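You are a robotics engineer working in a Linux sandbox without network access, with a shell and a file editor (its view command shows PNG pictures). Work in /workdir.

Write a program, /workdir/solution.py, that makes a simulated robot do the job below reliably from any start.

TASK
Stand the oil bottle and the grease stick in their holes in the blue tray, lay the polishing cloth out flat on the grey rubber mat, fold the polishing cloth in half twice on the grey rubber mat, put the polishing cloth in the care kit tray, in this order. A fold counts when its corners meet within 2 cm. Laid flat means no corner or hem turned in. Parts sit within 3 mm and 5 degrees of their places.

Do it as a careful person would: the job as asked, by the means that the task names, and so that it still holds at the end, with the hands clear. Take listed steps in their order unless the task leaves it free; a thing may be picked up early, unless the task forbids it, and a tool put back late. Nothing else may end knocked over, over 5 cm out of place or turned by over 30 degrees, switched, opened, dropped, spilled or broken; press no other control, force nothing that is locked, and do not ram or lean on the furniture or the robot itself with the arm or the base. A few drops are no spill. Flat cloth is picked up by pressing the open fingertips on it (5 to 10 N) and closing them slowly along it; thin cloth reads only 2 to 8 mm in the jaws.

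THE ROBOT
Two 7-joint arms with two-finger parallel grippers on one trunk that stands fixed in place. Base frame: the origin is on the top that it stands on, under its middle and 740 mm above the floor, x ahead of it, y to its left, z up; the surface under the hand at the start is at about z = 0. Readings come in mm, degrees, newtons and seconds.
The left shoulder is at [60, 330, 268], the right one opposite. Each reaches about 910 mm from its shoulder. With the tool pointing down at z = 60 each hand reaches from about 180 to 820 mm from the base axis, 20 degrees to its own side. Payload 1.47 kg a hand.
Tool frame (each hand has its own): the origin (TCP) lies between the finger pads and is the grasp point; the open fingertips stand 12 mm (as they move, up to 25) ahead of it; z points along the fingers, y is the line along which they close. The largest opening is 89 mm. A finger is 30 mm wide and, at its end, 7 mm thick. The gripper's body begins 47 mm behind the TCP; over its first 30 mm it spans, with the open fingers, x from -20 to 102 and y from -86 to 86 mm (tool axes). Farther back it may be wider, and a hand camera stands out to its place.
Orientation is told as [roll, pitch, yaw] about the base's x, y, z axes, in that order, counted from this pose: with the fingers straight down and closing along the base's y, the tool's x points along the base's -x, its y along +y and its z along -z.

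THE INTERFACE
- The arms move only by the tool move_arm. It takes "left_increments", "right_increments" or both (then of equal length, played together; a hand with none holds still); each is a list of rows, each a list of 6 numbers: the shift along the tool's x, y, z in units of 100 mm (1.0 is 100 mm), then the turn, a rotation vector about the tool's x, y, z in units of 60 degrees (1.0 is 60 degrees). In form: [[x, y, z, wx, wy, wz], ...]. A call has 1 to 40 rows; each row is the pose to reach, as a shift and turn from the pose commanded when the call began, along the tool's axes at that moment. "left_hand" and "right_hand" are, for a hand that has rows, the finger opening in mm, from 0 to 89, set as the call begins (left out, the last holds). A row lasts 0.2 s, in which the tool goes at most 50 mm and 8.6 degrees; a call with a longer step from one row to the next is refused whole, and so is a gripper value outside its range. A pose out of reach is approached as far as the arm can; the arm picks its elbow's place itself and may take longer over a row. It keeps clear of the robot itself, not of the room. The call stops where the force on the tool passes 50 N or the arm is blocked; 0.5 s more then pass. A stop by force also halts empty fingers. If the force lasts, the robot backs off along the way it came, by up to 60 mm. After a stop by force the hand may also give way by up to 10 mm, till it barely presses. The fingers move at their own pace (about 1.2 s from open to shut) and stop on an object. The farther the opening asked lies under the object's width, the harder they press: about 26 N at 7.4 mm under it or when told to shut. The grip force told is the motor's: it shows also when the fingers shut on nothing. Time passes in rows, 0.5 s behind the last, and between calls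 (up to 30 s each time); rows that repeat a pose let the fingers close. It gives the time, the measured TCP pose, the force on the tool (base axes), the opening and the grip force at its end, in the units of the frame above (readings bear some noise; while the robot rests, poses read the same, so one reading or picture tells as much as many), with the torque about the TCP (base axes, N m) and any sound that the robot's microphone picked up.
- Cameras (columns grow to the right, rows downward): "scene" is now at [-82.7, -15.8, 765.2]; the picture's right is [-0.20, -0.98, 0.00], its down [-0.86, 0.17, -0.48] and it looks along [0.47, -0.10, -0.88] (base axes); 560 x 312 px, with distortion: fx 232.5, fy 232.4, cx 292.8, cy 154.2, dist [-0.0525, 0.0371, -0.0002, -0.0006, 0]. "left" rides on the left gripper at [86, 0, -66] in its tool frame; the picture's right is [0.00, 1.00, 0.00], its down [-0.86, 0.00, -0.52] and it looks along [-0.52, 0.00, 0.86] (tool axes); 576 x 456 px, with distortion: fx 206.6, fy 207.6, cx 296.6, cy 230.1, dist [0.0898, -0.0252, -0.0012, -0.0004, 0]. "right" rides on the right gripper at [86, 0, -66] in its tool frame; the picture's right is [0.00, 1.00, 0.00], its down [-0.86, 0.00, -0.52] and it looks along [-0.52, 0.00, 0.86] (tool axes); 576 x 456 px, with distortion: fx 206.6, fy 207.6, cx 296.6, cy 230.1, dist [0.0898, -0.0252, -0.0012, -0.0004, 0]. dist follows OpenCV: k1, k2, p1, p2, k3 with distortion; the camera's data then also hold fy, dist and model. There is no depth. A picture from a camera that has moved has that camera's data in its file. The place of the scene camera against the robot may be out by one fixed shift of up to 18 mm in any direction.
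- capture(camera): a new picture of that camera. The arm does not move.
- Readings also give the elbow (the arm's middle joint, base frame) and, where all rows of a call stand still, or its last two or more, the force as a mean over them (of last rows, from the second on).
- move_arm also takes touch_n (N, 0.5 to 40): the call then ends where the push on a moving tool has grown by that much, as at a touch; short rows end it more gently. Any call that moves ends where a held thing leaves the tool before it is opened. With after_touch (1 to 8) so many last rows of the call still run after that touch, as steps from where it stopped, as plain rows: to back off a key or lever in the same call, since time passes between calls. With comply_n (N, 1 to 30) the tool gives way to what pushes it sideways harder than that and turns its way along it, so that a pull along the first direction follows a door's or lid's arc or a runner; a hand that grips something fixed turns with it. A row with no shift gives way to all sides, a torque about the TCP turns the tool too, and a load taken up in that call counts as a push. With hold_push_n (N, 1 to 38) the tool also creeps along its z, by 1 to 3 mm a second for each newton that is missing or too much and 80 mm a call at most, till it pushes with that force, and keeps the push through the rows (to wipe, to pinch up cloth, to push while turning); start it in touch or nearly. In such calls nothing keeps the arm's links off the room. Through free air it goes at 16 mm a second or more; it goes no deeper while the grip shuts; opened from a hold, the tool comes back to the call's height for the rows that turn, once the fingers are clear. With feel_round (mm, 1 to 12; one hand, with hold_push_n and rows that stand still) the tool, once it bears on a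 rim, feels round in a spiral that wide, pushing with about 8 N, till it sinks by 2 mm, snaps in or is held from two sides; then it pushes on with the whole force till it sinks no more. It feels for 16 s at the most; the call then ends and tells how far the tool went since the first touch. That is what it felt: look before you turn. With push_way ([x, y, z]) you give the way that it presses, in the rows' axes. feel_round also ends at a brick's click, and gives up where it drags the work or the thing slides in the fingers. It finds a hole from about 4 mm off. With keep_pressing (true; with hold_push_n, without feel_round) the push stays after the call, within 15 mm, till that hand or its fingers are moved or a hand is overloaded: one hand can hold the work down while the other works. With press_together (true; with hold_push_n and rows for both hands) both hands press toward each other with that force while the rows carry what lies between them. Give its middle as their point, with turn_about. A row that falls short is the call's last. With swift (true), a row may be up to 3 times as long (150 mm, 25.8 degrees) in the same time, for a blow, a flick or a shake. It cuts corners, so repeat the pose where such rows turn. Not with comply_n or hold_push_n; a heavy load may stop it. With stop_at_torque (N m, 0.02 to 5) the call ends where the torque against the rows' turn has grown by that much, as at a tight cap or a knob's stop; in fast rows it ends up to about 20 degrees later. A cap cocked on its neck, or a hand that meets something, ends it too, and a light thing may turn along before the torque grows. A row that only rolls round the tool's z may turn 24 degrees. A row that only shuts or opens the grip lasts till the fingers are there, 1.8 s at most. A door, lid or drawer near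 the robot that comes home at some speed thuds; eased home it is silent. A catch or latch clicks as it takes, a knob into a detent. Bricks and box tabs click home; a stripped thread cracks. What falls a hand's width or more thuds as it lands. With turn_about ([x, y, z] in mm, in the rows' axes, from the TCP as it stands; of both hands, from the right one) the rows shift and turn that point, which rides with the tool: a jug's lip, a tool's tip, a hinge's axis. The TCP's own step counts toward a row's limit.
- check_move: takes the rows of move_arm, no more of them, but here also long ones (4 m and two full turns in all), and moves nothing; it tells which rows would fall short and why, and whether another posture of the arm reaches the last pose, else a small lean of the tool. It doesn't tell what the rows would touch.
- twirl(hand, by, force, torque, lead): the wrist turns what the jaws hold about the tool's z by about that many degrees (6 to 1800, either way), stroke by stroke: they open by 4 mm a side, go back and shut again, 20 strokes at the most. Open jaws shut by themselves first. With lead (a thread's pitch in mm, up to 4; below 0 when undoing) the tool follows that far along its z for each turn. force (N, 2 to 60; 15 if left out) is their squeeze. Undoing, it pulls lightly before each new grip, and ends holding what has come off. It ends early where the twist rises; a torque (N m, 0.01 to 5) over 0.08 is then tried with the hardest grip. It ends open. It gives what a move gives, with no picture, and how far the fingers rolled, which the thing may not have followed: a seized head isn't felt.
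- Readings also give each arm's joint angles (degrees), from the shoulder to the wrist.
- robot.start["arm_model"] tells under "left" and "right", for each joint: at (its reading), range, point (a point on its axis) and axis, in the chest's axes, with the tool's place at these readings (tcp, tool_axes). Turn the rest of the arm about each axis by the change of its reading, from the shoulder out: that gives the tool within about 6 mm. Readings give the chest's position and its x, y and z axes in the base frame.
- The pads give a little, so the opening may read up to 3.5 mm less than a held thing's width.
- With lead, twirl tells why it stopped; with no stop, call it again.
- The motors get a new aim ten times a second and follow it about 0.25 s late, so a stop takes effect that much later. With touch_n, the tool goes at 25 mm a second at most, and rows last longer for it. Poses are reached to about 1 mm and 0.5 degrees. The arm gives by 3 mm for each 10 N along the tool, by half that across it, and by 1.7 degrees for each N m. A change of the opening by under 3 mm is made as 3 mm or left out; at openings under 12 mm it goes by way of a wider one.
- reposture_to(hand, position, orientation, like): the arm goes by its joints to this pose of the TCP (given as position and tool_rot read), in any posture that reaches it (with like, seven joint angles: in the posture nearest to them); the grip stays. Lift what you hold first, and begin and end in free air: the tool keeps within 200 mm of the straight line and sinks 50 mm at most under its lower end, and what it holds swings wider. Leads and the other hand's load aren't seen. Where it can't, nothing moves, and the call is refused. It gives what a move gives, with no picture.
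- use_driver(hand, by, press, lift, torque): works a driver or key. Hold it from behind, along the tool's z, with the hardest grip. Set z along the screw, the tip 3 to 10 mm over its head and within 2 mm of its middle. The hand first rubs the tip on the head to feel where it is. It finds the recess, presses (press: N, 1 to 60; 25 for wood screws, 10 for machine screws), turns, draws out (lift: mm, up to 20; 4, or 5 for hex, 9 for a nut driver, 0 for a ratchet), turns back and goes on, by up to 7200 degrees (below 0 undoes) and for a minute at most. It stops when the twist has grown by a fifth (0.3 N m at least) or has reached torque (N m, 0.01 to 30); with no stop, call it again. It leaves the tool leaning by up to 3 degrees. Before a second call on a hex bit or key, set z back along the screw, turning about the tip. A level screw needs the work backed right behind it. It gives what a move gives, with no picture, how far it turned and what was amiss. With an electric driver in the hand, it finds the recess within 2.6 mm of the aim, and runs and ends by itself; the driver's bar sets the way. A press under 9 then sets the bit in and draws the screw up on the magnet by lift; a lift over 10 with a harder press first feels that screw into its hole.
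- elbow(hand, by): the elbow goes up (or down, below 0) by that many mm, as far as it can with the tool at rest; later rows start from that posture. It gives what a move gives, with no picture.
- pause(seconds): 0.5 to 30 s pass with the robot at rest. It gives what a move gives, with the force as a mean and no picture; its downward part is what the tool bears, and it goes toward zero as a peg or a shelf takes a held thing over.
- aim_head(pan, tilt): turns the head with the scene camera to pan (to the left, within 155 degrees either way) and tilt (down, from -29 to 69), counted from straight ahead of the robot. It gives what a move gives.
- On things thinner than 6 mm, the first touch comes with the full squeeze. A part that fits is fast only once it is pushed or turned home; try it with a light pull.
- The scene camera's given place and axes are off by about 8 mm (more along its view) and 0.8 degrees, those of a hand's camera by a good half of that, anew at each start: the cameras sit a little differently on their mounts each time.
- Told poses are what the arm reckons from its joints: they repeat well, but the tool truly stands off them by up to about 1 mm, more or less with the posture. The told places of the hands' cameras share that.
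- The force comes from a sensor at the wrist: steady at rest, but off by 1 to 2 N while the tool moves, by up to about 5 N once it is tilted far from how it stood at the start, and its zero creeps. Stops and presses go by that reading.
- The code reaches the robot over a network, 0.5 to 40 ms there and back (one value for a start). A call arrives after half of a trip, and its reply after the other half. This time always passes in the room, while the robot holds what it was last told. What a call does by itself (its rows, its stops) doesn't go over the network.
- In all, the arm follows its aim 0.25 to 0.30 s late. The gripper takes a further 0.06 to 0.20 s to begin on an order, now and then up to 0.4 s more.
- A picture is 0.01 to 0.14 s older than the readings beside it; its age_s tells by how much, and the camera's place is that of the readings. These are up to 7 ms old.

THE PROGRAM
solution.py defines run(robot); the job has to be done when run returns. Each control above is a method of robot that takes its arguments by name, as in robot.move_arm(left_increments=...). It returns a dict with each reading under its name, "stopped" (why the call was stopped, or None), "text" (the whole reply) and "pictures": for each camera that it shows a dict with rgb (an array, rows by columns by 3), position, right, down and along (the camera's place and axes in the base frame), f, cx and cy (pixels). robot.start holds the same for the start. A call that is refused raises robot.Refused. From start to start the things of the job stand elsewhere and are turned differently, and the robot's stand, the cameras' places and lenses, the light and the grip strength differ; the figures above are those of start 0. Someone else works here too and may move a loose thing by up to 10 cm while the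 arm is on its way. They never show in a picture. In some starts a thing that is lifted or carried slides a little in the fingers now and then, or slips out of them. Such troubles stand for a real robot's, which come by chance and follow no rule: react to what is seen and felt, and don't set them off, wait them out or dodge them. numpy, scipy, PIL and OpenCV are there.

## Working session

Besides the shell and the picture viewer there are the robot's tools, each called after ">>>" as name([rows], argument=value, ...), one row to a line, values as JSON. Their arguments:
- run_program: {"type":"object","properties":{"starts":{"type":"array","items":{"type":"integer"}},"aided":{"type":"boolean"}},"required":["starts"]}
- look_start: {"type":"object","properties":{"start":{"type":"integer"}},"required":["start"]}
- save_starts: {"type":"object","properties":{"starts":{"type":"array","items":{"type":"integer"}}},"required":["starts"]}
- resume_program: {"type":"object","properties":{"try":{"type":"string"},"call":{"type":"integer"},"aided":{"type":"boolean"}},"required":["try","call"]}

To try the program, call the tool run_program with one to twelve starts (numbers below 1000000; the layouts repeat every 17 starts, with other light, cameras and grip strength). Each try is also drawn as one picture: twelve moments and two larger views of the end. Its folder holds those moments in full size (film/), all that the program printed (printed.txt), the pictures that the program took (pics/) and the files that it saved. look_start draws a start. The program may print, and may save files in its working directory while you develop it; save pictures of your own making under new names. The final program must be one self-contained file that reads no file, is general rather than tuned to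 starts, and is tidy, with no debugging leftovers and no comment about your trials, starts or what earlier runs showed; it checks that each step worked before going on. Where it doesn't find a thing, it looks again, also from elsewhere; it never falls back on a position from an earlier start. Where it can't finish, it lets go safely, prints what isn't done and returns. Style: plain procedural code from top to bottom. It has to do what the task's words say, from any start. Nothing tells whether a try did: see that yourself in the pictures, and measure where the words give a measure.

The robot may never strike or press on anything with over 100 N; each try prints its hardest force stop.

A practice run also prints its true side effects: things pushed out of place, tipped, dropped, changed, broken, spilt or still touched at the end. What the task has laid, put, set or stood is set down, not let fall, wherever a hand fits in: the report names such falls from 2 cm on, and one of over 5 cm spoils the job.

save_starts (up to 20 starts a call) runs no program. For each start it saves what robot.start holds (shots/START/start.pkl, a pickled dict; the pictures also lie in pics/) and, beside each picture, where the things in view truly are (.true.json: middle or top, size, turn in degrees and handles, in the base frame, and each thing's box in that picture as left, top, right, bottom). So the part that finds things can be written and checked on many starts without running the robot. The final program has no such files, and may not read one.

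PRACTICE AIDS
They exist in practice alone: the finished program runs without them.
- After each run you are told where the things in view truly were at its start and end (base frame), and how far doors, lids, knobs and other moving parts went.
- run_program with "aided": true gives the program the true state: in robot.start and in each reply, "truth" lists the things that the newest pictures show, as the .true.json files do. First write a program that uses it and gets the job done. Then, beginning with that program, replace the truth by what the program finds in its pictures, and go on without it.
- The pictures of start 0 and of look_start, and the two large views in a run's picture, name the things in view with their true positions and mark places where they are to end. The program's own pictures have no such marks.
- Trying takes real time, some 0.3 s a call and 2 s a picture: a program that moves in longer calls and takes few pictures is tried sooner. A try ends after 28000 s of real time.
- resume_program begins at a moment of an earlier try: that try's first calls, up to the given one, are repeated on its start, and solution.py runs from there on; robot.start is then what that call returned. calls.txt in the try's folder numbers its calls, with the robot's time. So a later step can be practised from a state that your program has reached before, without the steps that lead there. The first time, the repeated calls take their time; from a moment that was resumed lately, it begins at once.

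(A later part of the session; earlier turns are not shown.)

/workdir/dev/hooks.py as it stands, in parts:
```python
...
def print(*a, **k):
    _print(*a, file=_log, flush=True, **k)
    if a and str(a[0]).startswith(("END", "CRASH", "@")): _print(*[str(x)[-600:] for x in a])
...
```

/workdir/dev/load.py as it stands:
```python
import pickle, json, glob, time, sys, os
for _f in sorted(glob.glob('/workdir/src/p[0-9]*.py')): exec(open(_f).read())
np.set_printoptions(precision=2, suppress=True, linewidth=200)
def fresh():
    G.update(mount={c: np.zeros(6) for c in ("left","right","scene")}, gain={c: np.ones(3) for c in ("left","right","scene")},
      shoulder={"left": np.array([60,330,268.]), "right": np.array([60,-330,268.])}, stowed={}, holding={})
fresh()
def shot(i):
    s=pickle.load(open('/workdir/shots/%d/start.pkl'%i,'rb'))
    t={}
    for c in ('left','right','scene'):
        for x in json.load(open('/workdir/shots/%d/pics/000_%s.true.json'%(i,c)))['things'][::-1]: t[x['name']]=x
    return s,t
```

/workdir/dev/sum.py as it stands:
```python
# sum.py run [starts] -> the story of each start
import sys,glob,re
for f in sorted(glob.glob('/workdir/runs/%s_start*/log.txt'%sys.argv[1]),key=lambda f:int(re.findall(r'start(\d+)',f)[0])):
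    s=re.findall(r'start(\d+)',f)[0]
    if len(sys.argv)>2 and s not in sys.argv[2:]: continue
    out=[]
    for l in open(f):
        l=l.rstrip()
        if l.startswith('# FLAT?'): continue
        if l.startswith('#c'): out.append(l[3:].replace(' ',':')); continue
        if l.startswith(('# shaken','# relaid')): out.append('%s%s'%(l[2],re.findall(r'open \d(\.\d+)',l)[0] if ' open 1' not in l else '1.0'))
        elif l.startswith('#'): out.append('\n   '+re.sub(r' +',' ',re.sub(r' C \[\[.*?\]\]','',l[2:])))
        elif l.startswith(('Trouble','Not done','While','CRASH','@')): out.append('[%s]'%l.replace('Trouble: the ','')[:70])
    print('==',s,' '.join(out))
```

```bash
cd /workdir; f() { ls runs/$1/v*look_at_cloth*.pkl | tail -n $2 | head -1; }; grep -n "PIC.*look_at_cloth\|^# \(DRAWN\|STROKED\|FOLD2\)\|^Trouble" runs/090_start{60,61,62,63,55,57}/log.txt | grep -A1 "DRAWN\|FOLD2\|STROKED" | cut -c1-110 | grep "PIC\|Trouble"
```

```text
runs/090_start60/log.txt:225:  PIC v029_l_look_at_cloth-find_cloth-even_
runs/090_start60/log.txt:246:  PIC v032_r_look_at_cloth-find_cloth-settl
runs/090_start60/log.txt:275:  PIC v034_r_look_at_cloth-find_cloth-even_
runs/090_start61/log.txt:232:  PIC v029_l_look_at_cloth-find_cloth-even_
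runs/090_start61/log.txt:253:  PIC v032_r_look_at_cloth-find_cloth-settl
runs/090_start61/log.txt:280:  PIC v034_l_look_at_cloth-find_cloth-even_
runs/090_start61/log.txt:320:  PIC v040_l_look_at_cloth-find_cloth-stow_
runs/090_start61/log.txt:721:  PIC v075_l_look_at_cloth-find_cloth-even_
runs/090_start61/log.txt:742:  PIC v078_r_look_at_cloth-find_cloth-settl
runs/090_start61/log.txt:769:  PIC v080_l_look_at_cloth-find_cloth-even_
runs/090_start61/log.txt:794:  PIC v085_l_look_at_cloth-find_cloth-stow_
runs/090_start61/log.txt:823:  PIC v088_l_look_at_cloth-find_cloth-stow_
runs/090_start62/log.txt:343:  PIC v037_l_look_at_cloth-find_cloth-even_
runs/090_start62/log.txt:365:  PIC v040_r_look_at_cloth-find_cloth-settl
runs/090_start62/log.txt:595:  PIC v060_l_look_at_cloth-find_cloth-even_
runs/090_start62/log.txt:616:  PIC v063_l_look_at_cloth-find_cloth-settl
runs/090_start62/log.txt:642:  PIC v065_l_look_at_cloth-find_cloth-even_
runs/090_start62/log.txt:664:  PIC v069_l_look_at_cloth-find_cloth-stow_
runs/090_start62/log.txt:694:  PIC v072_l_look_at_cloth-find_cloth-stow_
runs/090_start63/log.txt:296:  PIC v034_l_look_at_cloth-find_cloth-even_
runs/090_start63/log.txt:315:  PIC v037_l_look_at_cloth-find_cloth-settl
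runs/090_start63/log.txt:341:  PIC v039_l_look_at_cloth-find_cloth-even_
runs/090_start63/log.txt:364:  PIC v044_l_look_at_cloth-find_cloth-stow_
runs/090_start63/log.txt:393:  PIC v047_l_look_at_cloth-find_cloth-stow_
runs/090_start55/log.txt:408:  PIC v042_l_look_at_cloth-find_cloth-even_
runs/090_start55/log.txt:430:  PIC v045_r_look_at_cloth-find_cloth-settl
runs/090_start55/log.txt:459:  PIC v047_r_look_at_cloth-find_cloth-even_
runs/090_start55/log.txt:500:  PIC v053_l_look_at_cloth-find_cloth-stow_
runs/090_start57/log.txt:349:  PIC v037_l_look_at_cloth-find_cloth-even_
runs/090_start57/log.txt:370:  PIC v040_r_look_at_cloth-find_cloth-settl
runs/090_start57/log.txt:399:  PIC v042_r_look_at_cloth-find_cloth-even_
runs/090_start57/log.txt:442:  PIC v048_l_look_at_cloth-find_cloth-stow_
```

```bash
cd /workdir; R=runs/090_start; python3 dev/tv2.py 5 155 1.1 ${R}63/v037* ${R}63/v039* ${R}63/v044* ${R}63/v047* ${R}55/v053* ${R}61/v040* ${R}61/v080* ${R}61/v088* ${R}57/v037* ${R}57/v048* ${R}62/v037* ${R}62/v040* ${R}62/v060* ${R}58/$(ls ${R}58 | grep "look_at_cloth-find_cloth-even" | head -1) ${R}60/$(ls ${R}60 | grep "look_at_cloth-find_cloth-stow" | head -1)
```

```text
(no output)
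```

View /workdir/tmp/a.png

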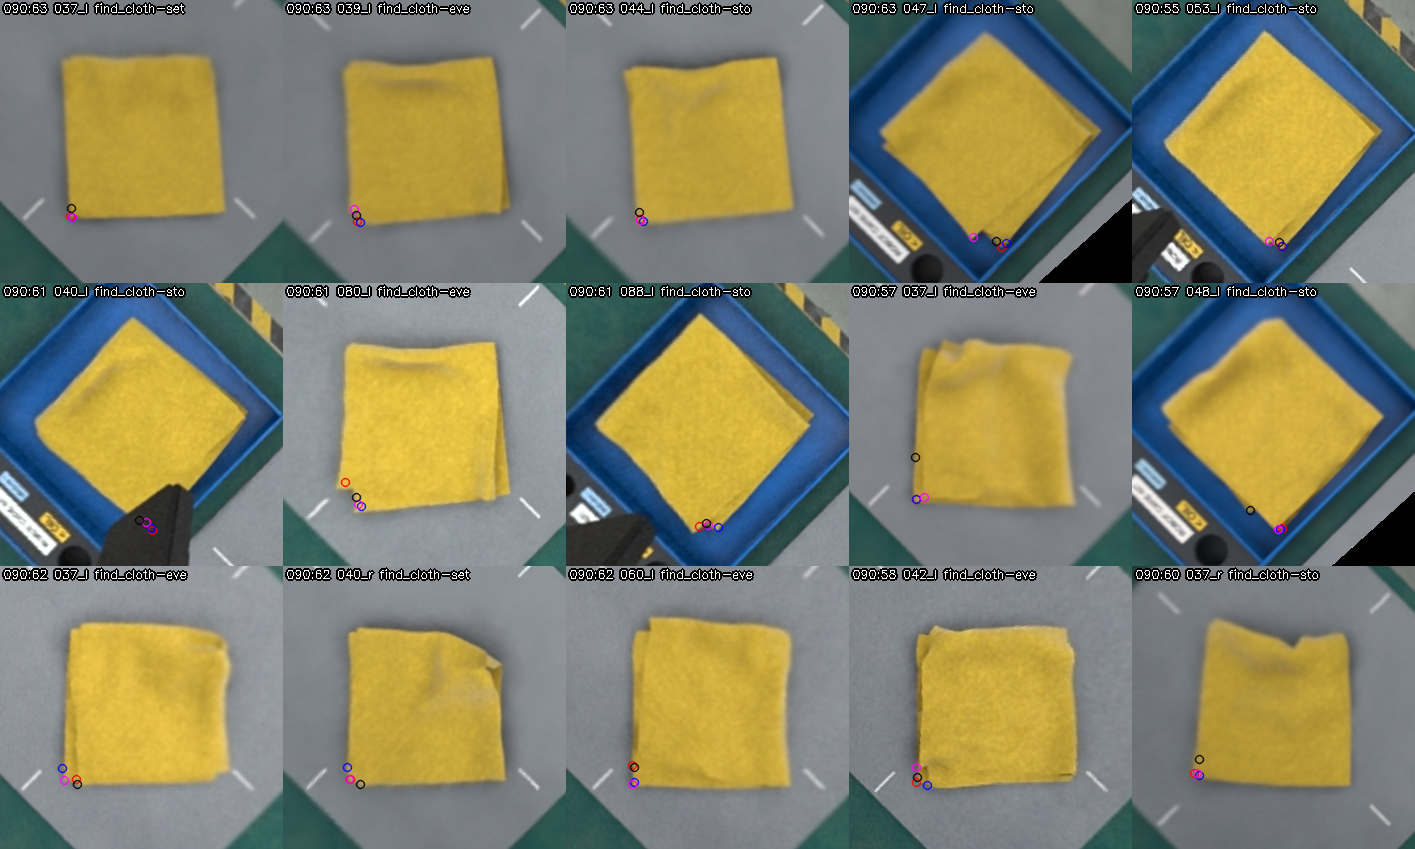

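```bash
cd /workdir; grep -B7 -A3 "^# STOP" runs/090_start58/log.txt | sed 's/ C \[\[.*//' | cut -c1-250; echo; grep -B4 -A1 "^# STOP" runs/090_start54/log.txt | sed 's/ C \[\[.*//' | cut -c1-230 | head -60; python3 dev/sum.py 090 54 71 60 59 61 | cut -c1-800 | grep -v "FOLD\|STROKED\|pinched\|DRAWN\|STOWED"
```

```text
>> on_one_level (<>, ([ 304.9 -230. ], [-0.3  1. ], 197.45), 42, 54) -> ([ 304.9 -230. ], [-0.3  1. ], 197.45) (cpu 0.0, real 1095)
  307.0 move_arm<close_on | r [ 300.7 -216.    30.2] [  -1    0 -163] F[0 0 0] g54.1/0 
  308.8 move_arm<press_on | r [ 301.1 -215.7   22.6] [  -1    0 -162] F[-2 -2  9] g54.9/3 
  309.7 move_arm<close_on | r [ 298.6 -208.5   24.9] [  -2    0 -162] F[-2 -2  9] g38.7/2 
  310.6 move_arm<close_on | r [ 297.4 -203.    25.7] [  -2    0 -163] F[ 0 -4  7] g25.2/2 
  311.6 move_arm<close_on | r [ 296.2 -197.6   25.7] [  -3    0 -162] F[-1 -3  9] g12.7/1 
  313.0 move_arm<close_on | r [ 293.9 -193.1   25.7] [  -4    0 -162] F[ 0 -2  4] g2.9/7 stopped in row 2 (right hand): the force on the tool passed its limit at 50 N (the reading
# STOP stopped in row 2 (right hand): the force on the tool passed its limit at 50 N (the readings are from after the stop); th [33.4, -11.4, 6.8, 163.0, 2.3, 28.3, -124.5] [17.1, -10.0, 14.5, 169.0, 18.5, 21.2, -3.5]
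  314.0 move_arm<take_up | r [ 294.2 -193.5   39.4] [  -4    0 -162] F[0 0 0] g2.9/7 
>> close_on ({right: ([ 304.9 -230. ], [-0.3  1. ], 197.45)}, {right: <>}, 8) -> None (cpu 0.0, real 1127)
>> pinch_corners ({right: ([ 304.9 -230. ], [-0.3  1. ], 197.45)}) -> None (cpu 0.1, real 1127)

>> in_reach ({left: (([237.6  82.4  88. ], <(3, 3)>), ([197.6  80.8  38. ], <(3, 3)>)), right: (([433.1  89.9  88. ], <(3, 3)>), ([473.1  91.5  38. ], <(3, 3)>))}) -> True (cpu 0.0, real 579)
  178.5 move_arm<travel | l [237.6  83.1  87.9] [ 0  0 92] F[0 0 0] g0.0/17 | r [434.9  89.   85. ] [  0   0 -88] F[0 0 0] g0.0/20  
  181.4 move_arm<stroke | l [196.4  80.6  37.9] [ 0  0 92] F[0 0 0] g0.0/17 | r [473.4  91.1  38. ] [  0   0 -88] F[0 0 0] g0.0/20 
  182.9 move_arm<press_on | l [196.8  79.9  29.2] [ 0  0 92] F[0 0 2] g0.0/16 | r [473.7  90.2  29.1] [  0   0 -88] F[0 0 1] g0.0/20 stopped in row 5 (left hand): the force on the tool passed its limit at 50 N (the readings
# STOP stopped in row 5 (left hand): the force on the tool passed its limit at 50 N (the readings are from after the stop); the [39.0, -9.0, 25.1, 166.6, 10.1, 21.6, -33.6] [21.9, 41.4, 27.8, 97.6, -25.0, 47.1, -31.1]
  184.3 move_arm<press_on | l [196.8  79.6  28.9] [ 0  0 92] F[-2  2 10] g0.0/16 | r [474.2  90.6  29. ] [  0   0 -88] F[0 0 1] g0.0/20 stopped in row 5 (left hand): the force on the tool passed its limit at 50 N (the readings
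# STOP stopped in row 5 (left hand): the force on the tool passed its limit at 50 N (the readings are from after the stop); the [38.9, -8.8, 25.2, 166.4, 9.9, 21.7, -33.4] [22.0, 41.5, 27.8, 97.4, -25.0, 47.3, -31.1]
  185.4 move_arm<press_on | l [196.7  79.5  29.1] [ 0  0 92] F[-1  0  3] g0.0/16 | r [474.6  91.   28.7] [  0   0 -88] F[-1  0  2] g0.0/20 stopped in row 3 (left hand): the force on the tool passed its limit at 50 N (the readings
# STOP stopped in row 3 (left hand): the force on the tool passed its limit at 50 N (the readings are from after the stop); the [38.9, -8.9, 25.2, 166.5, 10.0, 21.7, -33.5] [22.0, 41.6, 27.7, 97.3, -25.0, 47.3, -31.1]
Trouble: the fingertips met nothing to press on
--
  490.5 move_arm<travel | l [176.6 335.7  80.2] [ -21  -22 -132] F[0 0 0] g44.8/0  
  491.3 move_arm<travel | r [165.2  59.9  80.5] [  0   0 134] F[ 0 -1  0] g44.5/0  
  492.0 move_arm<travel | l [176.1 335.7  80.1] [ -21  -22 -132] F[-1  0 -1] g39.6/0 | r [164.7  60.3  80.8] [  0   0 134] F[0 0 0] g39.6/0 stopped in row 2 (left hand): the arm was blocked (hand on the robot's body); the commande
     TEXT ["left hand out of reach, approached as far as the arm can: row 2 (row 2: the arm would meet the robot's body; short by 2.0 mm and 6.0 degrees)"] [-8.2, -30.3, 5.9, 170.9, 2.9, 69.6, 38.3] [0.8, 8.2, 73.6, 141.5, -13.4, 
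# STOP stopped in row 2 (left hand): the arm was blocked (hand on the robot's body); the commanded pose is now the measured one [-8.2, -30.3, 5.9, 170.9, 2.9, 69.6, 38.3] [0.8, 8.2, 73.6, 141.5, -13.4, 36.9, 130.7]
!! smooth raised the arm was stopped: stopped in row 2 (left hand): the arm was blocked (hand on the robot's body); the commanded pose is now the measured one
--
#c 3 f20(27,z4)
  522.8 move_arm<travel | l [162.4  82.5  82.7] [  0  -1 133] F[-1  0  0] g20.0/0  
  524.6 move_arm<smooth | l [162.9  81.7  38.4] [  0   0 133] F[-1  0  0] g20.0/0 
  526.1 move_arm<press_on | l [163.3  80.7  29.9] [  0   0 133] F[-1  1  5] g20.0/0 stopped in row 6 (left hand): the force on the tool passed its limit at 50 N (the readings
# STOP stopped in row 6 (left hand): the force on the tool passed its limit at 50 N (the readings are from after the stop); the [32.5, -13.8, 41.4, 168.6, 23.2, 23.7, 4.7] [-40.7, -19.8, 13.4, 124.3, 4.8, 75.0, 101.5]
  527.1 move_arm<smooth | l [159.5  76.3  28.6] [  0   0 133] F[-2  6 20] g34.0/2 
== 54 <> s.94 <21,18,14,14,12,9> 
   STOP stopped in row 5 (left hand): the force on the tool passed its limit at 50 N (the readings are from after the stop); the [39.0, -9.0, 25.1, 166.6, 10.1, 21.6, -33.6] [21.9, 41.4, 27.8, 97.6, -25.0, 47.1, -31.1] 
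   STOP stopped in row 5 (left hand): the force on the tool passed its limit at 50 N (the readings are from after the stop); the [38.9, -8.8, 25.2, 166.4, 9.9, 21.7, -33.4] [22.0, 41.5, 27.8, 97.4, -25.0, 47.3, -31.1] 
   STOP stopped in row 3 (left hand): the force on the tool passed its limit at 50 N (the readings are from after the stop); the [38.9, -8.9, 25.2, 166.5, 10.0, 21.7, -33.5] [22.0, 41.6, 27.7, 97.3, -25.0, 47.3, -31.1] [fingertips met nothing to press on] <20,16,15,14,12,9> [left hand lost its hold] <15,12,12,8,5> P6/15=0.94 <19,18,6,5,4> r.90 <45,36,27,23,18,8,6> P14/37=0.87 <56,52,35,30,28,23,20,8> r.97 <14,13,10> P6/13=0.96 <12,11,8,6> [left hand lost its hold] <14,14,8> 
   STOP stopped in row 2 (left hand): the arm was blocked (hand on the robot's body); the commanded pose is now the measured one [-8.2, -30.3, 5.9, 170.9, 2.9, 69.6, 38.3] [0.8, 8.2, 73.6, 141.5, -13.4, 36.9, 130.7] [arm was stopped: stopped in row 2 (left hand): the arm was blocked (ha] <> 3:f21(32,z4) 3:f20(27,z4) 
   STOP stopped in row 6 (left hand): the force on the tool passed its limit at 50 N (the readings are from after the stop); the [32.5, -13.8, 41.4, 168.6, 23.2, 23.7, 4.7] [-40.7, -19.8, 13.4, 124.3, 4.8, 75.0, 101.5] 3:f39(39,z6) 3:f42(41,z5)
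== 59 <> [Trouble: no corner of the cloth was seen] <> s.75 <> r.99 <5> P5/8=0.99 <6> 1:f22(16,z15) 1:f6(4,z13) 1:f6(3,z13) 0:f3(4,z4) 3:f23(21,z5) 3:f23(19,z10) 3:f20(16,z10) 3:f20(17,z10) r.99 <> 1:f5(4,z10) 0:f4(3,z4) 3:f13(10,z21) 3:f8(5,z9) 3:f5(4,z10) 2:f3(5,z4) 
   FLAT sides [335. 336. 332. 332.] z [ 4. 10. 4. 10.] t616 top 11 open 1.00 
== 60 <> s.99 <> 2:f3(2,z4) 1:f3(1,z9) 0:f10(6,z10) 0:f6(5,z9) 3:f5(7,z5) 
   FLAT sides [334. 333. 332. 334.] z [9. 9. 4. 5.] t206 top 12 open 1.00 
   TOP PINCHED t410 top 45 open 0.24 s.52 <>
== 61 <> s1.0 <> 3:f6(4,z4) 3:f4(5,z4) 0:f4(4,z6) 1:f3(4,z4) 2:f5(5,z4) 
   FLAT sides [334. 335. 334. 335.] z [6. 4. 4. 4.] t205 top 11 open 1.00 
   TOP PINCHED t416 top 35 open 0.24 [right hand lost its hold] <> s.69 <> r1.0 <> 0:f6(3,z10) 1:f20(15,z15) 1:f17(14,z11) 1:f14(8,z6) 1:f7(2,z10) 2:f4(3,z4) 3:f3(3,z4) 
   FLAT sides [333. 334. 333. 334.] z [10. 10. 4. 4.] t792 top 13 open 1.00 
== 71 <> [fingertips met nothing to press on] <> 
   TOP PINCHED t118 top 42 open 0.37 s.72 <> s.91 <25,23,22,20,17,15,9,6> P9/22=0.93 <27,15,15,11,10,8,6> P17/16=0.96 <10,9,7,6,4> P7/9=0.97 <6> P7/8=0.98 <> [right hand lost its hold] <31,16> P39/11=0.96 <11> [left hand lost its hold] <>
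```

```bash
cd /workdir; cat > dev/prof.py <<'EOF'
import sys,re,glob,collections
T=collections.Counter(); N=collections.Counter()
for f in glob.glob('/workdir/runs/%s_start*/log.txt'%sys.argv[1]):
    t0=0
    for l in open(f):
        m=re.match(r'  (\d+\.\d) (\S+)',l)
        if m:
            t=float(m.group(1)); T[m.group(2)]+=t-t0; N[m.group(2)]+=1; t0=t
tot=sum(T.values())
for k,v in T.most_common(32): print('%-36s %5.1f%% n=%4d mean %.1f'%(k,100*v/tot,N[k],v/N[k]))
EOF
python3 dev/prof.py 090
```

```text
move_arm<travel                       46.8% n=1253 mean 2.9
move_arm<carry_hem                    10.6% n= 297 mean 2.8
move_arm<close_on                      9.3% n= 548 mean 1.3
move_arm<press_on                      8.0% n= 421 mean 1.5
move_arm<smooth                        5.5% n= 356 mean 1.2
move_arm<lay_down                      3.2% n=  72 mean 3.5
move_arm<drag_out                      2.7% n=  28 mean 7.5
move_arm<shift_pressed                 2.6% n= 148 mean 1.3
move_arm<release                       2.5% n= 103 mean 1.8
move_arm<stroke                        2.5% n= 115 mean 1.6
move_arm<take_up                       1.8% n= 129 mean 1.1
move_arm<draw_by_fold                  1.3% n=  42 mean 2.4
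move_arm<stretch                       0.9% n=  71 mean 1.0
move_arm<press_down                    0.6% n=  28 mean 1.7
move_arm<open_and_leave                0.5% n=  20 mean 1.8
move_arm<to_height                     0.4% n=  23 mean 1.4
move_arm<hover_over                    0.4% n=  24 mean 1.2
move_arm<square_hands                  0.3% n=  18 mean 1.3
move_arm<untwist                       0.1% n=   9 mean 1.2
```

```bash
cd /workdir; wc -l src/*.py; cat src/p0_head.py; cat src/p5_run.py
```

```text
  405 src/p0_head.py
  504 src/p1_sight.py
  195 src/p2_parts.py
  516 src/p3_cloth.py
  324 src/p4_fold.py
   49 src/p5_run.py
 1993 total
"""Stow the oil bottle and the grease stick, then flatten, fold and stow the polishing cloth.

Lengths are in mm and angles in degrees, in the robot's base frame. A step that
finds it has not worked raises RuntimeError; its caller lets go, looks again and
starts over from what it sees.
"""
import itertools

import cv2
import numpy as np
from scipy.ndimage import gaussian_filter1d, map_coordinates, maximum_filter1d
from scipy.optimize import least_squares, minimize
from scipy.spatial.transform import Rotation

HANDS = ("left", "right")
OTHER = {"left": "right", "right": "left"}
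SIDE = {"left": 1, "right": -1}
UP = np.array([0.0, 0.0, 1.0])
TOOL_DOWN = np.diag([-1.0, 1.0, -1.0])
TIP = 25.0                      # shut fingertips ahead of the TCP
CLEAR = 150.0                   # TCP height that clears everything on the table
HOVER = 82.0                    # how far above its grasp a hand clears a part
LOW, OVER_TRAY = 14.0, 46.0     # a carried part's foot above the table, and above the tray
APART = 225.0                   # hands this far apart cannot meet, however they are turned
EASY_POSTURE = (-25, -10, 0, 115, 0, 75)
GRIPPER = np.array([(x, y, z) for x in (-15, 15) for half, z in ((35, 22), (45, -10), (70, -47)) for y in (-half, half)]
                   + [(x, y, -47) for x in (45, 75, 102) for y in (-30, 0, 30)])

MAT_SIZE, MAT_Z = (410.0, 370.0), 3.0
TRAY_SIZE, TRAY_Z, TRAY_FLOOR = (234.0, 294.0), 30.0, 4.0
STRIP_Z, HOLE_FLOOR, STRIP_OFFSET, HOLE_OFFSET, BAY_OFFSET = 27.0, 6.0, 115.0, 68.5, 30.0
BAY, CLOTH = 224.0, 330.0
FLAT_WIDTH = 265.0              # about how far apart the hands hold a hem

LAYER = 1.3
PATIENCE = 1500                 # s, after which the cloth is not taken up again to be flattened
SETTLE = 60.0                   # how far the folded cloth is drawn over the mat
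PUSH = 9                        # N, of the fingertips on cloth

# Stances of the fingers at an edge of the cloth: how far inside it the inner one stands, and their gap.
# On the folded cloth it first draws the top layer back, as the bottom layer will lag when it is dragged.
PINCH = [(42, gap) for gap in (54, 38, 25, 14, 0)]
PINCH_LOOSE = [(40, 66), (50, 66)] + [(59, gap) for gap in (66, 49, 33, 18, 0)]
PINCH_TIGHT = [(34, 62), (45, 62)] + [(56, gap) for gap in (62, 46, 32, 18, 0)]
SMOOTH = [(64, gap) for gap in (40, 52, 64, 74)]
SMOOTH_LONG = [(72, gap) for gap in (20, 33, 46, 59, 72, 84)]
RIDGE_GAPS = (46, 35, 24, 12, 0)

# Ways of the fingertips, as distance toward the cloth's body and height above the mat.
# They end a little above it, where a pinched edge has room to spring open.
DRAG = [(430, 440), (380, 330), (30, 50), (0, 30)]
TRAIL = [(310, 310), (280, 270), (20, 42), (0, 26)]
LAYS = [[(lead, 316), (lead - 45, 272), (20, 50), (0, 24)] for lead in (360, 332, 300)]
FOLD_LAYS = [[(lead, 170), (lead - 15, 150), (0.72 * lead, 130), (0.47 * lead, 94), (45, 43), (0, 24)] for lead in (320, 290, 260, 230)]
LANDING = [(40, 60), (39, 35), (29, 18), (11, 13), (0, 10)]
DRAW = [(215, 56), (150, 56), (70, 46), (20, 32), (0, 22)]

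# By the layers that a fold takes: the half turns that the hands may have, and the rolls with which they may lay it down.
FLIPS = {1: (0, 180), 2: (0,)}
ROLLS = {1: (0,), 2: (42, 35, 28, 20)}

# Outlines are rings (height from, radius from, height to, radius to, colour). The
# first of the colours is the one to search for, and lies about the key height.
PARTS = {
    "oil bottle": {
        "width": 32, "height": 94, "hole": 17.4, "colours": ("red", "yellow", "white"), "key height": 75,
        "outline": [(0, 15.8, 26.5, 15.8, "white"), (26.5, 15.8, 52, 15.8, "yellow"), (52, 15.8, 57, 15, "white"),
                    (57, 15, 65.5, 9, "white"), (65.5, 8.5, 76.7, 8.5, "red"), (76.7, 3.4, 94, 1.6, "red")]},
    "grease stick": {
        "width": 22, "height": 64, "hole": 12.2, "colours": ("sky", "black"), "key height": 24,
        "outline": [(1.5, 10, 52.4, 10.3, "sky"), (52.4, 10.6, 64, 10.6, "black")]},
}

G = {}                          # the robot, its last reading and what has been found


# ---------------------------------------------------------------- geometry

def way(angle):
    return np.array([np.cos(np.radians(angle)), np.sin(np.radians(angle))])


def bearing(v):
    return np.degrees(np.arctan2(v[1], v[0]))


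def wrap(angle):
    return (angle + 180) % 360 - 180


def length(v):
    return np.linalg.norm(v, axis=-1)


def unit(v):
    return v / np.maximum(length(v), 1e-9)[..., None]


def at(xy, z):
    xy = np.asarray(xy, float)[..., :2]
    return np.concatenate([xy, np.broadcast_to(z, xy.shape[:-1])[..., None]], -1)


def local(points, middle, angle):
    """Points of the table in the axes of something that lies at middle, turned by angle."""
    return (np.asarray(points)[..., :2] - middle) @ np.c_[way(angle), way(angle + 90)]


def beyond_mat(points):
    """How far points lie outside the mat; below zero inside it."""
    return (np.abs(local(points, *G["mat"])) - np.divide(MAT_SIZE, 2)).max(-1)


def beyond_tray(points):
    return (np.abs(local(points, *G["tray"])) - np.divide(TRAY_SIZE[::-1], 2)).max(-1)


def turn(vector):
    return Rotation.from_rotvec(np.radians(vector)).as_matrix()


def leaning(direction, angle):
    """The turn that swings downward fingers toward a level direction."""
    return turn(angle * np.array([direction[1], -direction[0], 0.0]))


def tool(yaw):
    return turn(yaw * UP) @ TOOL_DOWN


# ---------------------------------------------------------------- reach

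def azimuth(hand, p):
    return bearing(p[:2] - G["shoulder"][hand][:2])


def wrist_turn(hand, p, yaw):
    """Where the last joint stands in its travel, 0 to 360; it cannot pass those ends."""
    return SIDE[hand] * (yaw - azimuth(hand, p)) % 360


def overreach(hand, p, R, margin=0):
    """By how much the wrist would be too far from the shoulder or too near to it."""
    out = p - G["shoulder"][hand]
    wrist = out - 247 * R[:, 2] - 76 * unit(out - (out @ R[:, 2]) * R[:, 2])
    return max(length(wrist) - 635 + margin, 168 + margin - wrist[:2] @ unit(out[:2]), 0)


def lean_needed(hand, tip):
    """The least lean, outward or (below zero) inward, with which the fingertips reach tip."""
    out = tip - G["shoulder"][hand]
    angles = np.array(sorted(np.arange(-46, 47, 2.0), key=abs))
    s, c = np.sin(np.radians(angles)), np.cos(np.radians(angles))
    radius = length(out[:2]) - (247 + TIP) * s - 76 * c
    height = out[2] + (247 + TIP) * c - 76 * s
    miss = np.maximum(np.maximum(np.hypot(radius, height) - 622, 172 - radius), 0)
    return angles[np.argmin(miss)], miss.min()


def tip_pose(hand, tip, yaw):
    """The pose with the fingertips at tip, upright where the arm allows."""
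    R = leaning(way(azimuth(hand, tip)), lean_needed(hand, tip)[0]) @ tool(yaw)
    return tip - TIP * R[:, 2], R


def nearness(hand, tip):
    """By how much the fingertips are too near the robot's own body or the stowed parts."""
    cost = max(150 - length(tip[:2] - G["shoulder"][hand][:2]), 0) * (tip[2] < 200)
    cost += max(260 - length(tip[:2] - G["shoulder"][OTHER[hand]][:2]), 0)
    cost += max(170 - length(tip[:2]), 0)
    return cost + sum(max(120 - length(tip[:2] - place), 0) for place in G["stowed"].values()) * (tip[2] < 110) / 2


def strain(hand, tip):
    """How awkward a place is for a hand: its lean, and its nearness to what it must not touch."""
    lean, miss = lean_needed(hand, tip)
    return abs(lean) + 3 * miss + nearness(hand, tip)


def yaw_cost(hand, tips, yaws):
    """How badly a run of poses suits the last joint, or swings the camera into something."""
    angles = np.unwrap([wrist_turn(hand, p, yaw) for p, yaw in zip(tips, yaws)], period=360)
    cost = 10 * max(14 - angles.min(), angles.max() - 346, 0) + np.abs(angles - 170).max() / 40
    for tip, yaw in zip(tips, yaws):
        camera = tip[:2] - 95 * way(yaw)
        cost += max(110 - length(camera), 0)
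        cost += sum(max(130 - length(camera - G["shoulder"][h][:2]), 0) for h in HANDS)
        cost += sum(max(85 - length(camera - place), 0) for place in G["stowed"].values()) * (tip[2] < 70)
        if OTHER[hand] in G["holding"]:
            cost += max(170 - length(camera - pose_of(OTHER[hand])[0][:2]), 0)
    return cost


def best_yaw(hand, tips, yaws):
    """The fingers look alike after half a turn: give the first yaw in its better version."""
    return yaws[0] + min((0, 180), key=lambda k: yaw_cost(hand, tips, np.add(yaws, k)))


# ---------------------------------------------------------------- motion

def reading(hand, name):
    return G["reading"][hand + "_" + name]


def pose_of(hand):
    R = Rotation.from_euler("xyz", reading(hand, "tool_rot"), degrees=True).as_matrix()
    return np.array(reading(hand, "position"), float), R @ TOOL_DOWN


def shifted(hand, by):
    p, R = pose_of(hand)
    return p + by, R


def yaw_and_lean(hand, p, R):
    axis = np.cross(-UP, R[:, 2])
    lean = unit(axis) * np.degrees(np.arctan2(length(axis), -R[2, 2]))
    turned = wrist_turn(hand, p, bearing(-(turn(lean).T @ R)[:, 0]))
    if np.allclose(p, pose_of(hand)[0]) and np.allclose(R, pose_of(hand)[1]):
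        joint = reading(hand, "joint angles")[6] + 180
        turned = joint + wrap(turned - joint)
    return azimuth(hand, p) + SIDE[hand] * turned, lean


def between(hand, start, end, count, arc):
    """Poses from start to end, straight or in an arc about the shoulder, within the last joint's travel."""
    (p0, _), (p1, _) = start, end
    (yaw0, lean0), (yaw1, lean1) = yaw_and_lean(hand, *start), yaw_and_lean(hand, *end)
    centre = G["shoulder"][hand][:2]
    poses = []
    for t in np.arange(1, count + 1) / count:
        p = p0 + t * (p1 - p0)
        if arc:
            radius = (1 - t) * length(p0[:2] - centre) + t * length(p1[:2] - centre)
            p = at(centre + radius * way((1 - t) * azimuth(hand, p0) + t * azimuth(hand, p1)), p[2])
        poses.append((p, turn(lean0 + t * (lean1 - lean0)) @ tool(yaw0 + t * (yaw1 - yaw0))))
    return poses


def increment(start, end):
    (p0, R0), (p1, R1) = start, end
    return np.r_[R0.T @ (p1 - p0) / 100, np.degrees(Rotation.from_matrix(R0.T @ R1).as_rotvec()) / 60]


def rows_needed(hand, start, end, step, arc):
    poses = [start] + between(hand, start, end, 12, arc)
    steps = np.array([increment(a, b) for a, b in zip(poses, poses[1:])])
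    return max(1, int(np.ceil(12 * max(100 * length(steps[:, :3]).max() / step, 60 * length(steps[:, 3:]).max() / 8))))


def play(paths, grip=None, starts=None, **options):
    """Run one call's worth of poses for each hand, counted from its start or else from where it is."""
    for hand, poses in paths.items():
        options[hand + "_increments"] = [increment(starts[hand] if starts else pose_of(hand), pose).tolist() for pose in poses]
        if grip is not None:
            options[hand + "_hand"] = float(grip)
    try:
        G["reading"] = G["robot"].move_arm(**options)
    except G["robot"].Refused as refusal:
        raise RuntimeError("a move was refused: %s" % refusal)
    return G["reading"]["stopped"]


def move(goals, step=45, grip=None, rest=0, arc=False, exact=True, **options):
    """Take the hands, in step, through their lists of poses. True if a touch ended the move."""
    goals = {hand: list(poses) for hand, poses in goals.items()}
    for _ in range(12):
        paths, stage = {hand: [] for hand in goals}, []
        starts = {hand: pose_of(hand) for hand in goals}
        for k, ends in enumerate(zip(*goals.values())):
            ends = dict(zip(goals, ends))
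            count = max(rows_needed(hand, starts[hand], ends[hand], step, arc) for hand in goals)
            for hand in goals:
                paths[hand] += between(hand, starts[hand], ends[hand], count, arc)
            starts = ends
            stage += [k] * count
        paths = {hand: (poses + poses[-1:] * rest)[:40] for hand, poses in paths.items()}
        stopped = play(paths, grip, **options)
        grip, done = None, 40
        if stopped and "left the tool" in stopped:
            # Cloth that settles in the jaws is told in the same words as a loss.
            check_hold()
            done = int(stopped.split("row ")[1].split()[0]) - 1
        elif stopped and "touch_n" in options:
            return True
        elif stopped:
            raise RuntimeError("the arm was stopped: " + stopped)
        elif exact:
            for hand, poses in paths.items():
                miss = increment(pose_of(hand), poses[-1])
                if 100 * length(miss[:3]) > 12 or 60 * length(miss[3:]) > 6:
                    raise RuntimeError("the %s hand fell short of its aim" % hand)
        if done >= len(stage):
            check_hold()
            return False
        goals = {hand: poses[stage[done]:] for hand, poses in goals.items()}
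    raise RuntimeError("a move kept being stopped")


def in_reach(goals):
    """Whether the hands can go through their lists of poses, in step, from where they are."""
    rows = {}
    for hand, poses in goals.items():
        legs = [between(hand, *leg, 3, k == 0) for k, leg in enumerate(itertools.pairwise([pose_of(hand), *poses]))]
        rows[hand + "_increments"] = [increment(pose_of(hand), pose).tolist() for leg in legs for pose in leg]
    try:
        return "short" not in G["robot"].check_move(**rows)["text"]
    except G["robot"].Refused:
        return False


def check_hold():
    for hand, least in G["holding"].items():
        if reading(hand, "finger_gap") < least:
            raise RuntimeError("the %s hand lost its hold" % hand)


def stay(hands, rows=1, grip=None, **options):
    return play({hand: [pose_of(hand)] * rows for hand in hands}, grip, **options)


def release(hands, gap):
    for hand in hands:
        G["holding"].pop(hand, None)
    stay(hands, 3, gap)


def parked(hand):
    """Off to the hand's own side, with its wrist turned much as it is."""
    angle = SIDE[hand] * 25
    turned = np.clip(reading(hand, "joint angles")[6] + 180, 60, 300)
    return at(G["shoulder"][hand][:2] + 380 * way(angle), 300), tool(angle + SIDE[hand] * turned)


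def untwist(hand):
    """Park an arm anew whose shoulder has wound up toward the end of its travel."""
    joints = reading(hand, "joint angles")
    if abs(joints[0]) > 125 or abs(joints[2]) > 100:
        p, R = pose_of(hand)
        move({hand: [(at(p, max(p[2], 230)), R)]}, exact=False)
        p, R = parked(hand)
        try:
            G["reading"] = G["robot"].reposture_to(hand=hand, position=p.tolist(), orientation=[0, 0, float(bearing(-R[:, 0]))],
                                                   like=[*EASY_POSTURE, joints[6]])
        except G["robot"].Refused as refusal:
            print("The %s arm stays as it is: %s" % (hand, refusal))


def travel(goals, **options):
    """Take empty hands to their poses over everything on the table; an idle hand makes room."""
    empty = [hand for hand in HANDS if hand not in G["holding"]]
    for hand in empty:
        if hand not in goals or length(goals[hand][0] - pose_of(hand)[0]) > 100:
            untwist(hand)
    travel_together({hand: parked(hand) for hand in empty if hand not in goals and length(pose_of(hand)[0] - parked(hand)[0]) > 30},
                    grip=89, exact=False)
    travel_together(goals, **options)


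def in_turns(goals):
    """The groups in which hands go on their arcs to their goals: together, unless they would meet."""
    if len(goals) < 2:
        return [list(goals)] if goals else []
    left, right = (np.array([p[:2] for p, _ in between(hand, pose_of(hand), goals[hand], 16, True)]) for hand in HANDS)
    choices = [(length(left - right).min() + 10, [HANDS]),
               (min(length(left - right[0]).min(), length(left[-1] - right).min()), [["left"], ["right"]]),
               (min(length(right - left[0]).min(), length(right[-1] - left).min()), [["right"], ["left"]])]
    return max(choices, key=lambda choice: min(choice[0], APART + 20))[1]


def travel_together(goals, **options):
    routes = {}
    for hand, (p1, R1) in goals.items():
        p0, R0 = pose_of(hand)
        floor = CLEAR if length(increment((p0, R0), (at(p1, p0[2]), R1))) > 0.7 else 0
        if p0[2] < max(floor, 80) - 10:
            move({hand: [(at(p0, max(floor, 80)), R0)]}, exact=False)
        routes[hand] = [(at(p1, max(p1[2], floor)), R1), (p1, R1)]
    for hands in in_turns(goals):
        move({hand: routes[hand] for hand in hands}, arc=True, **options)


def let_go():
    """Set down whatever is still in the fingers, open them and draw the hands up."""
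    holding = [hand for hand in G["holding"] if reading(hand, "finger_gap") >= G["holding"][hand]]
    G["holding"].clear()

    def to_height(hands, z, inward=0, **options):
        if hands:
            shift = inward * (G["mat"][0] - np.mean([pose_of(hand)[0][:2] for hand in hands], 0)) if inward else 0
            move({hand: [(at(pose_of(hand)[0][:2] + shift, z), pose_of(hand)[1])] for hand in hands}, exact=False, **options)

    def open_and_leave(hand):
        if pose_of(hand)[0][2] < CLEAR:
            stay([hand], 3, max(50, reading(hand, "finger_gap")))
            to_height([hand], CLEAR)

    steps = [lambda: to_height([hand for hand in holding if pose_of(hand)[0][2] > 130], 130, inward=0.6),
             lambda: to_height([hand for hand in holding if pose_of(hand)[0][2] > 60], 45, step=5, touch_n=4),
             *(lambda hand=hand: open_and_leave(hand) for hand in HANDS)]
    for step in steps:
        try:
            step()
        except RuntimeError as trouble:
            print("While letting go:", trouble)


# ---------------------------------------------------------------- the job

def begin(robot):
    cameras = HANDS + ("scene",)
    G.update({"robot": robot, "reading": robot.start, "holding": {}, "stowed": {}, "tray": None, "hole end": None,
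              "cloth": None, "last hem": None, "inward": {}, "folds": None, "dice": np.random.default_rng(0),
              "mount": {c: np.zeros(6) for c in cameras}, "gain": {c: np.ones(3) for c in cameras},
              "shoulder": {h: np.add(robot.start["chest position"], robot.start["arm_model"][h]["point"][1]) for h in HANDS}})


def see_to_cloth():
    """Go on from as many folds as the cloth is known to have."""
    if G["folds"] is None:
        flatten()
    if G["folds"] == 0:
        fold(1)
    if G["folds"] == 1:
        fold(2)
        even_out()
        settle()
        even_out()
    stow_cloth()


def worked(tries, step, *arguments):
    for _ in range(tries):
        try:
            step(*arguments)
            return True
        except RuntimeError as trouble:
            print("Trouble:", trouble)
            let_go()
        except TimeoutError as trouble:
            print("Giving up:", trouble)
            break
    return False


def run(robot):
    begin(robot)
    steps = [("finding the mat", 3, find_mat), *(("standing the %s in its hole" % name, 6, stow_part, name) for name in PARTS),
             ("flattening, folding and stowing the cloth", 20, see_to_cloth)]
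    for k, (_, *step) in enumerate(steps):
        if not worked(*step):
            print("Not done:", "; ".join(step[0] for step in steps[k:]))
            break
    worked(2, travel, {})
```

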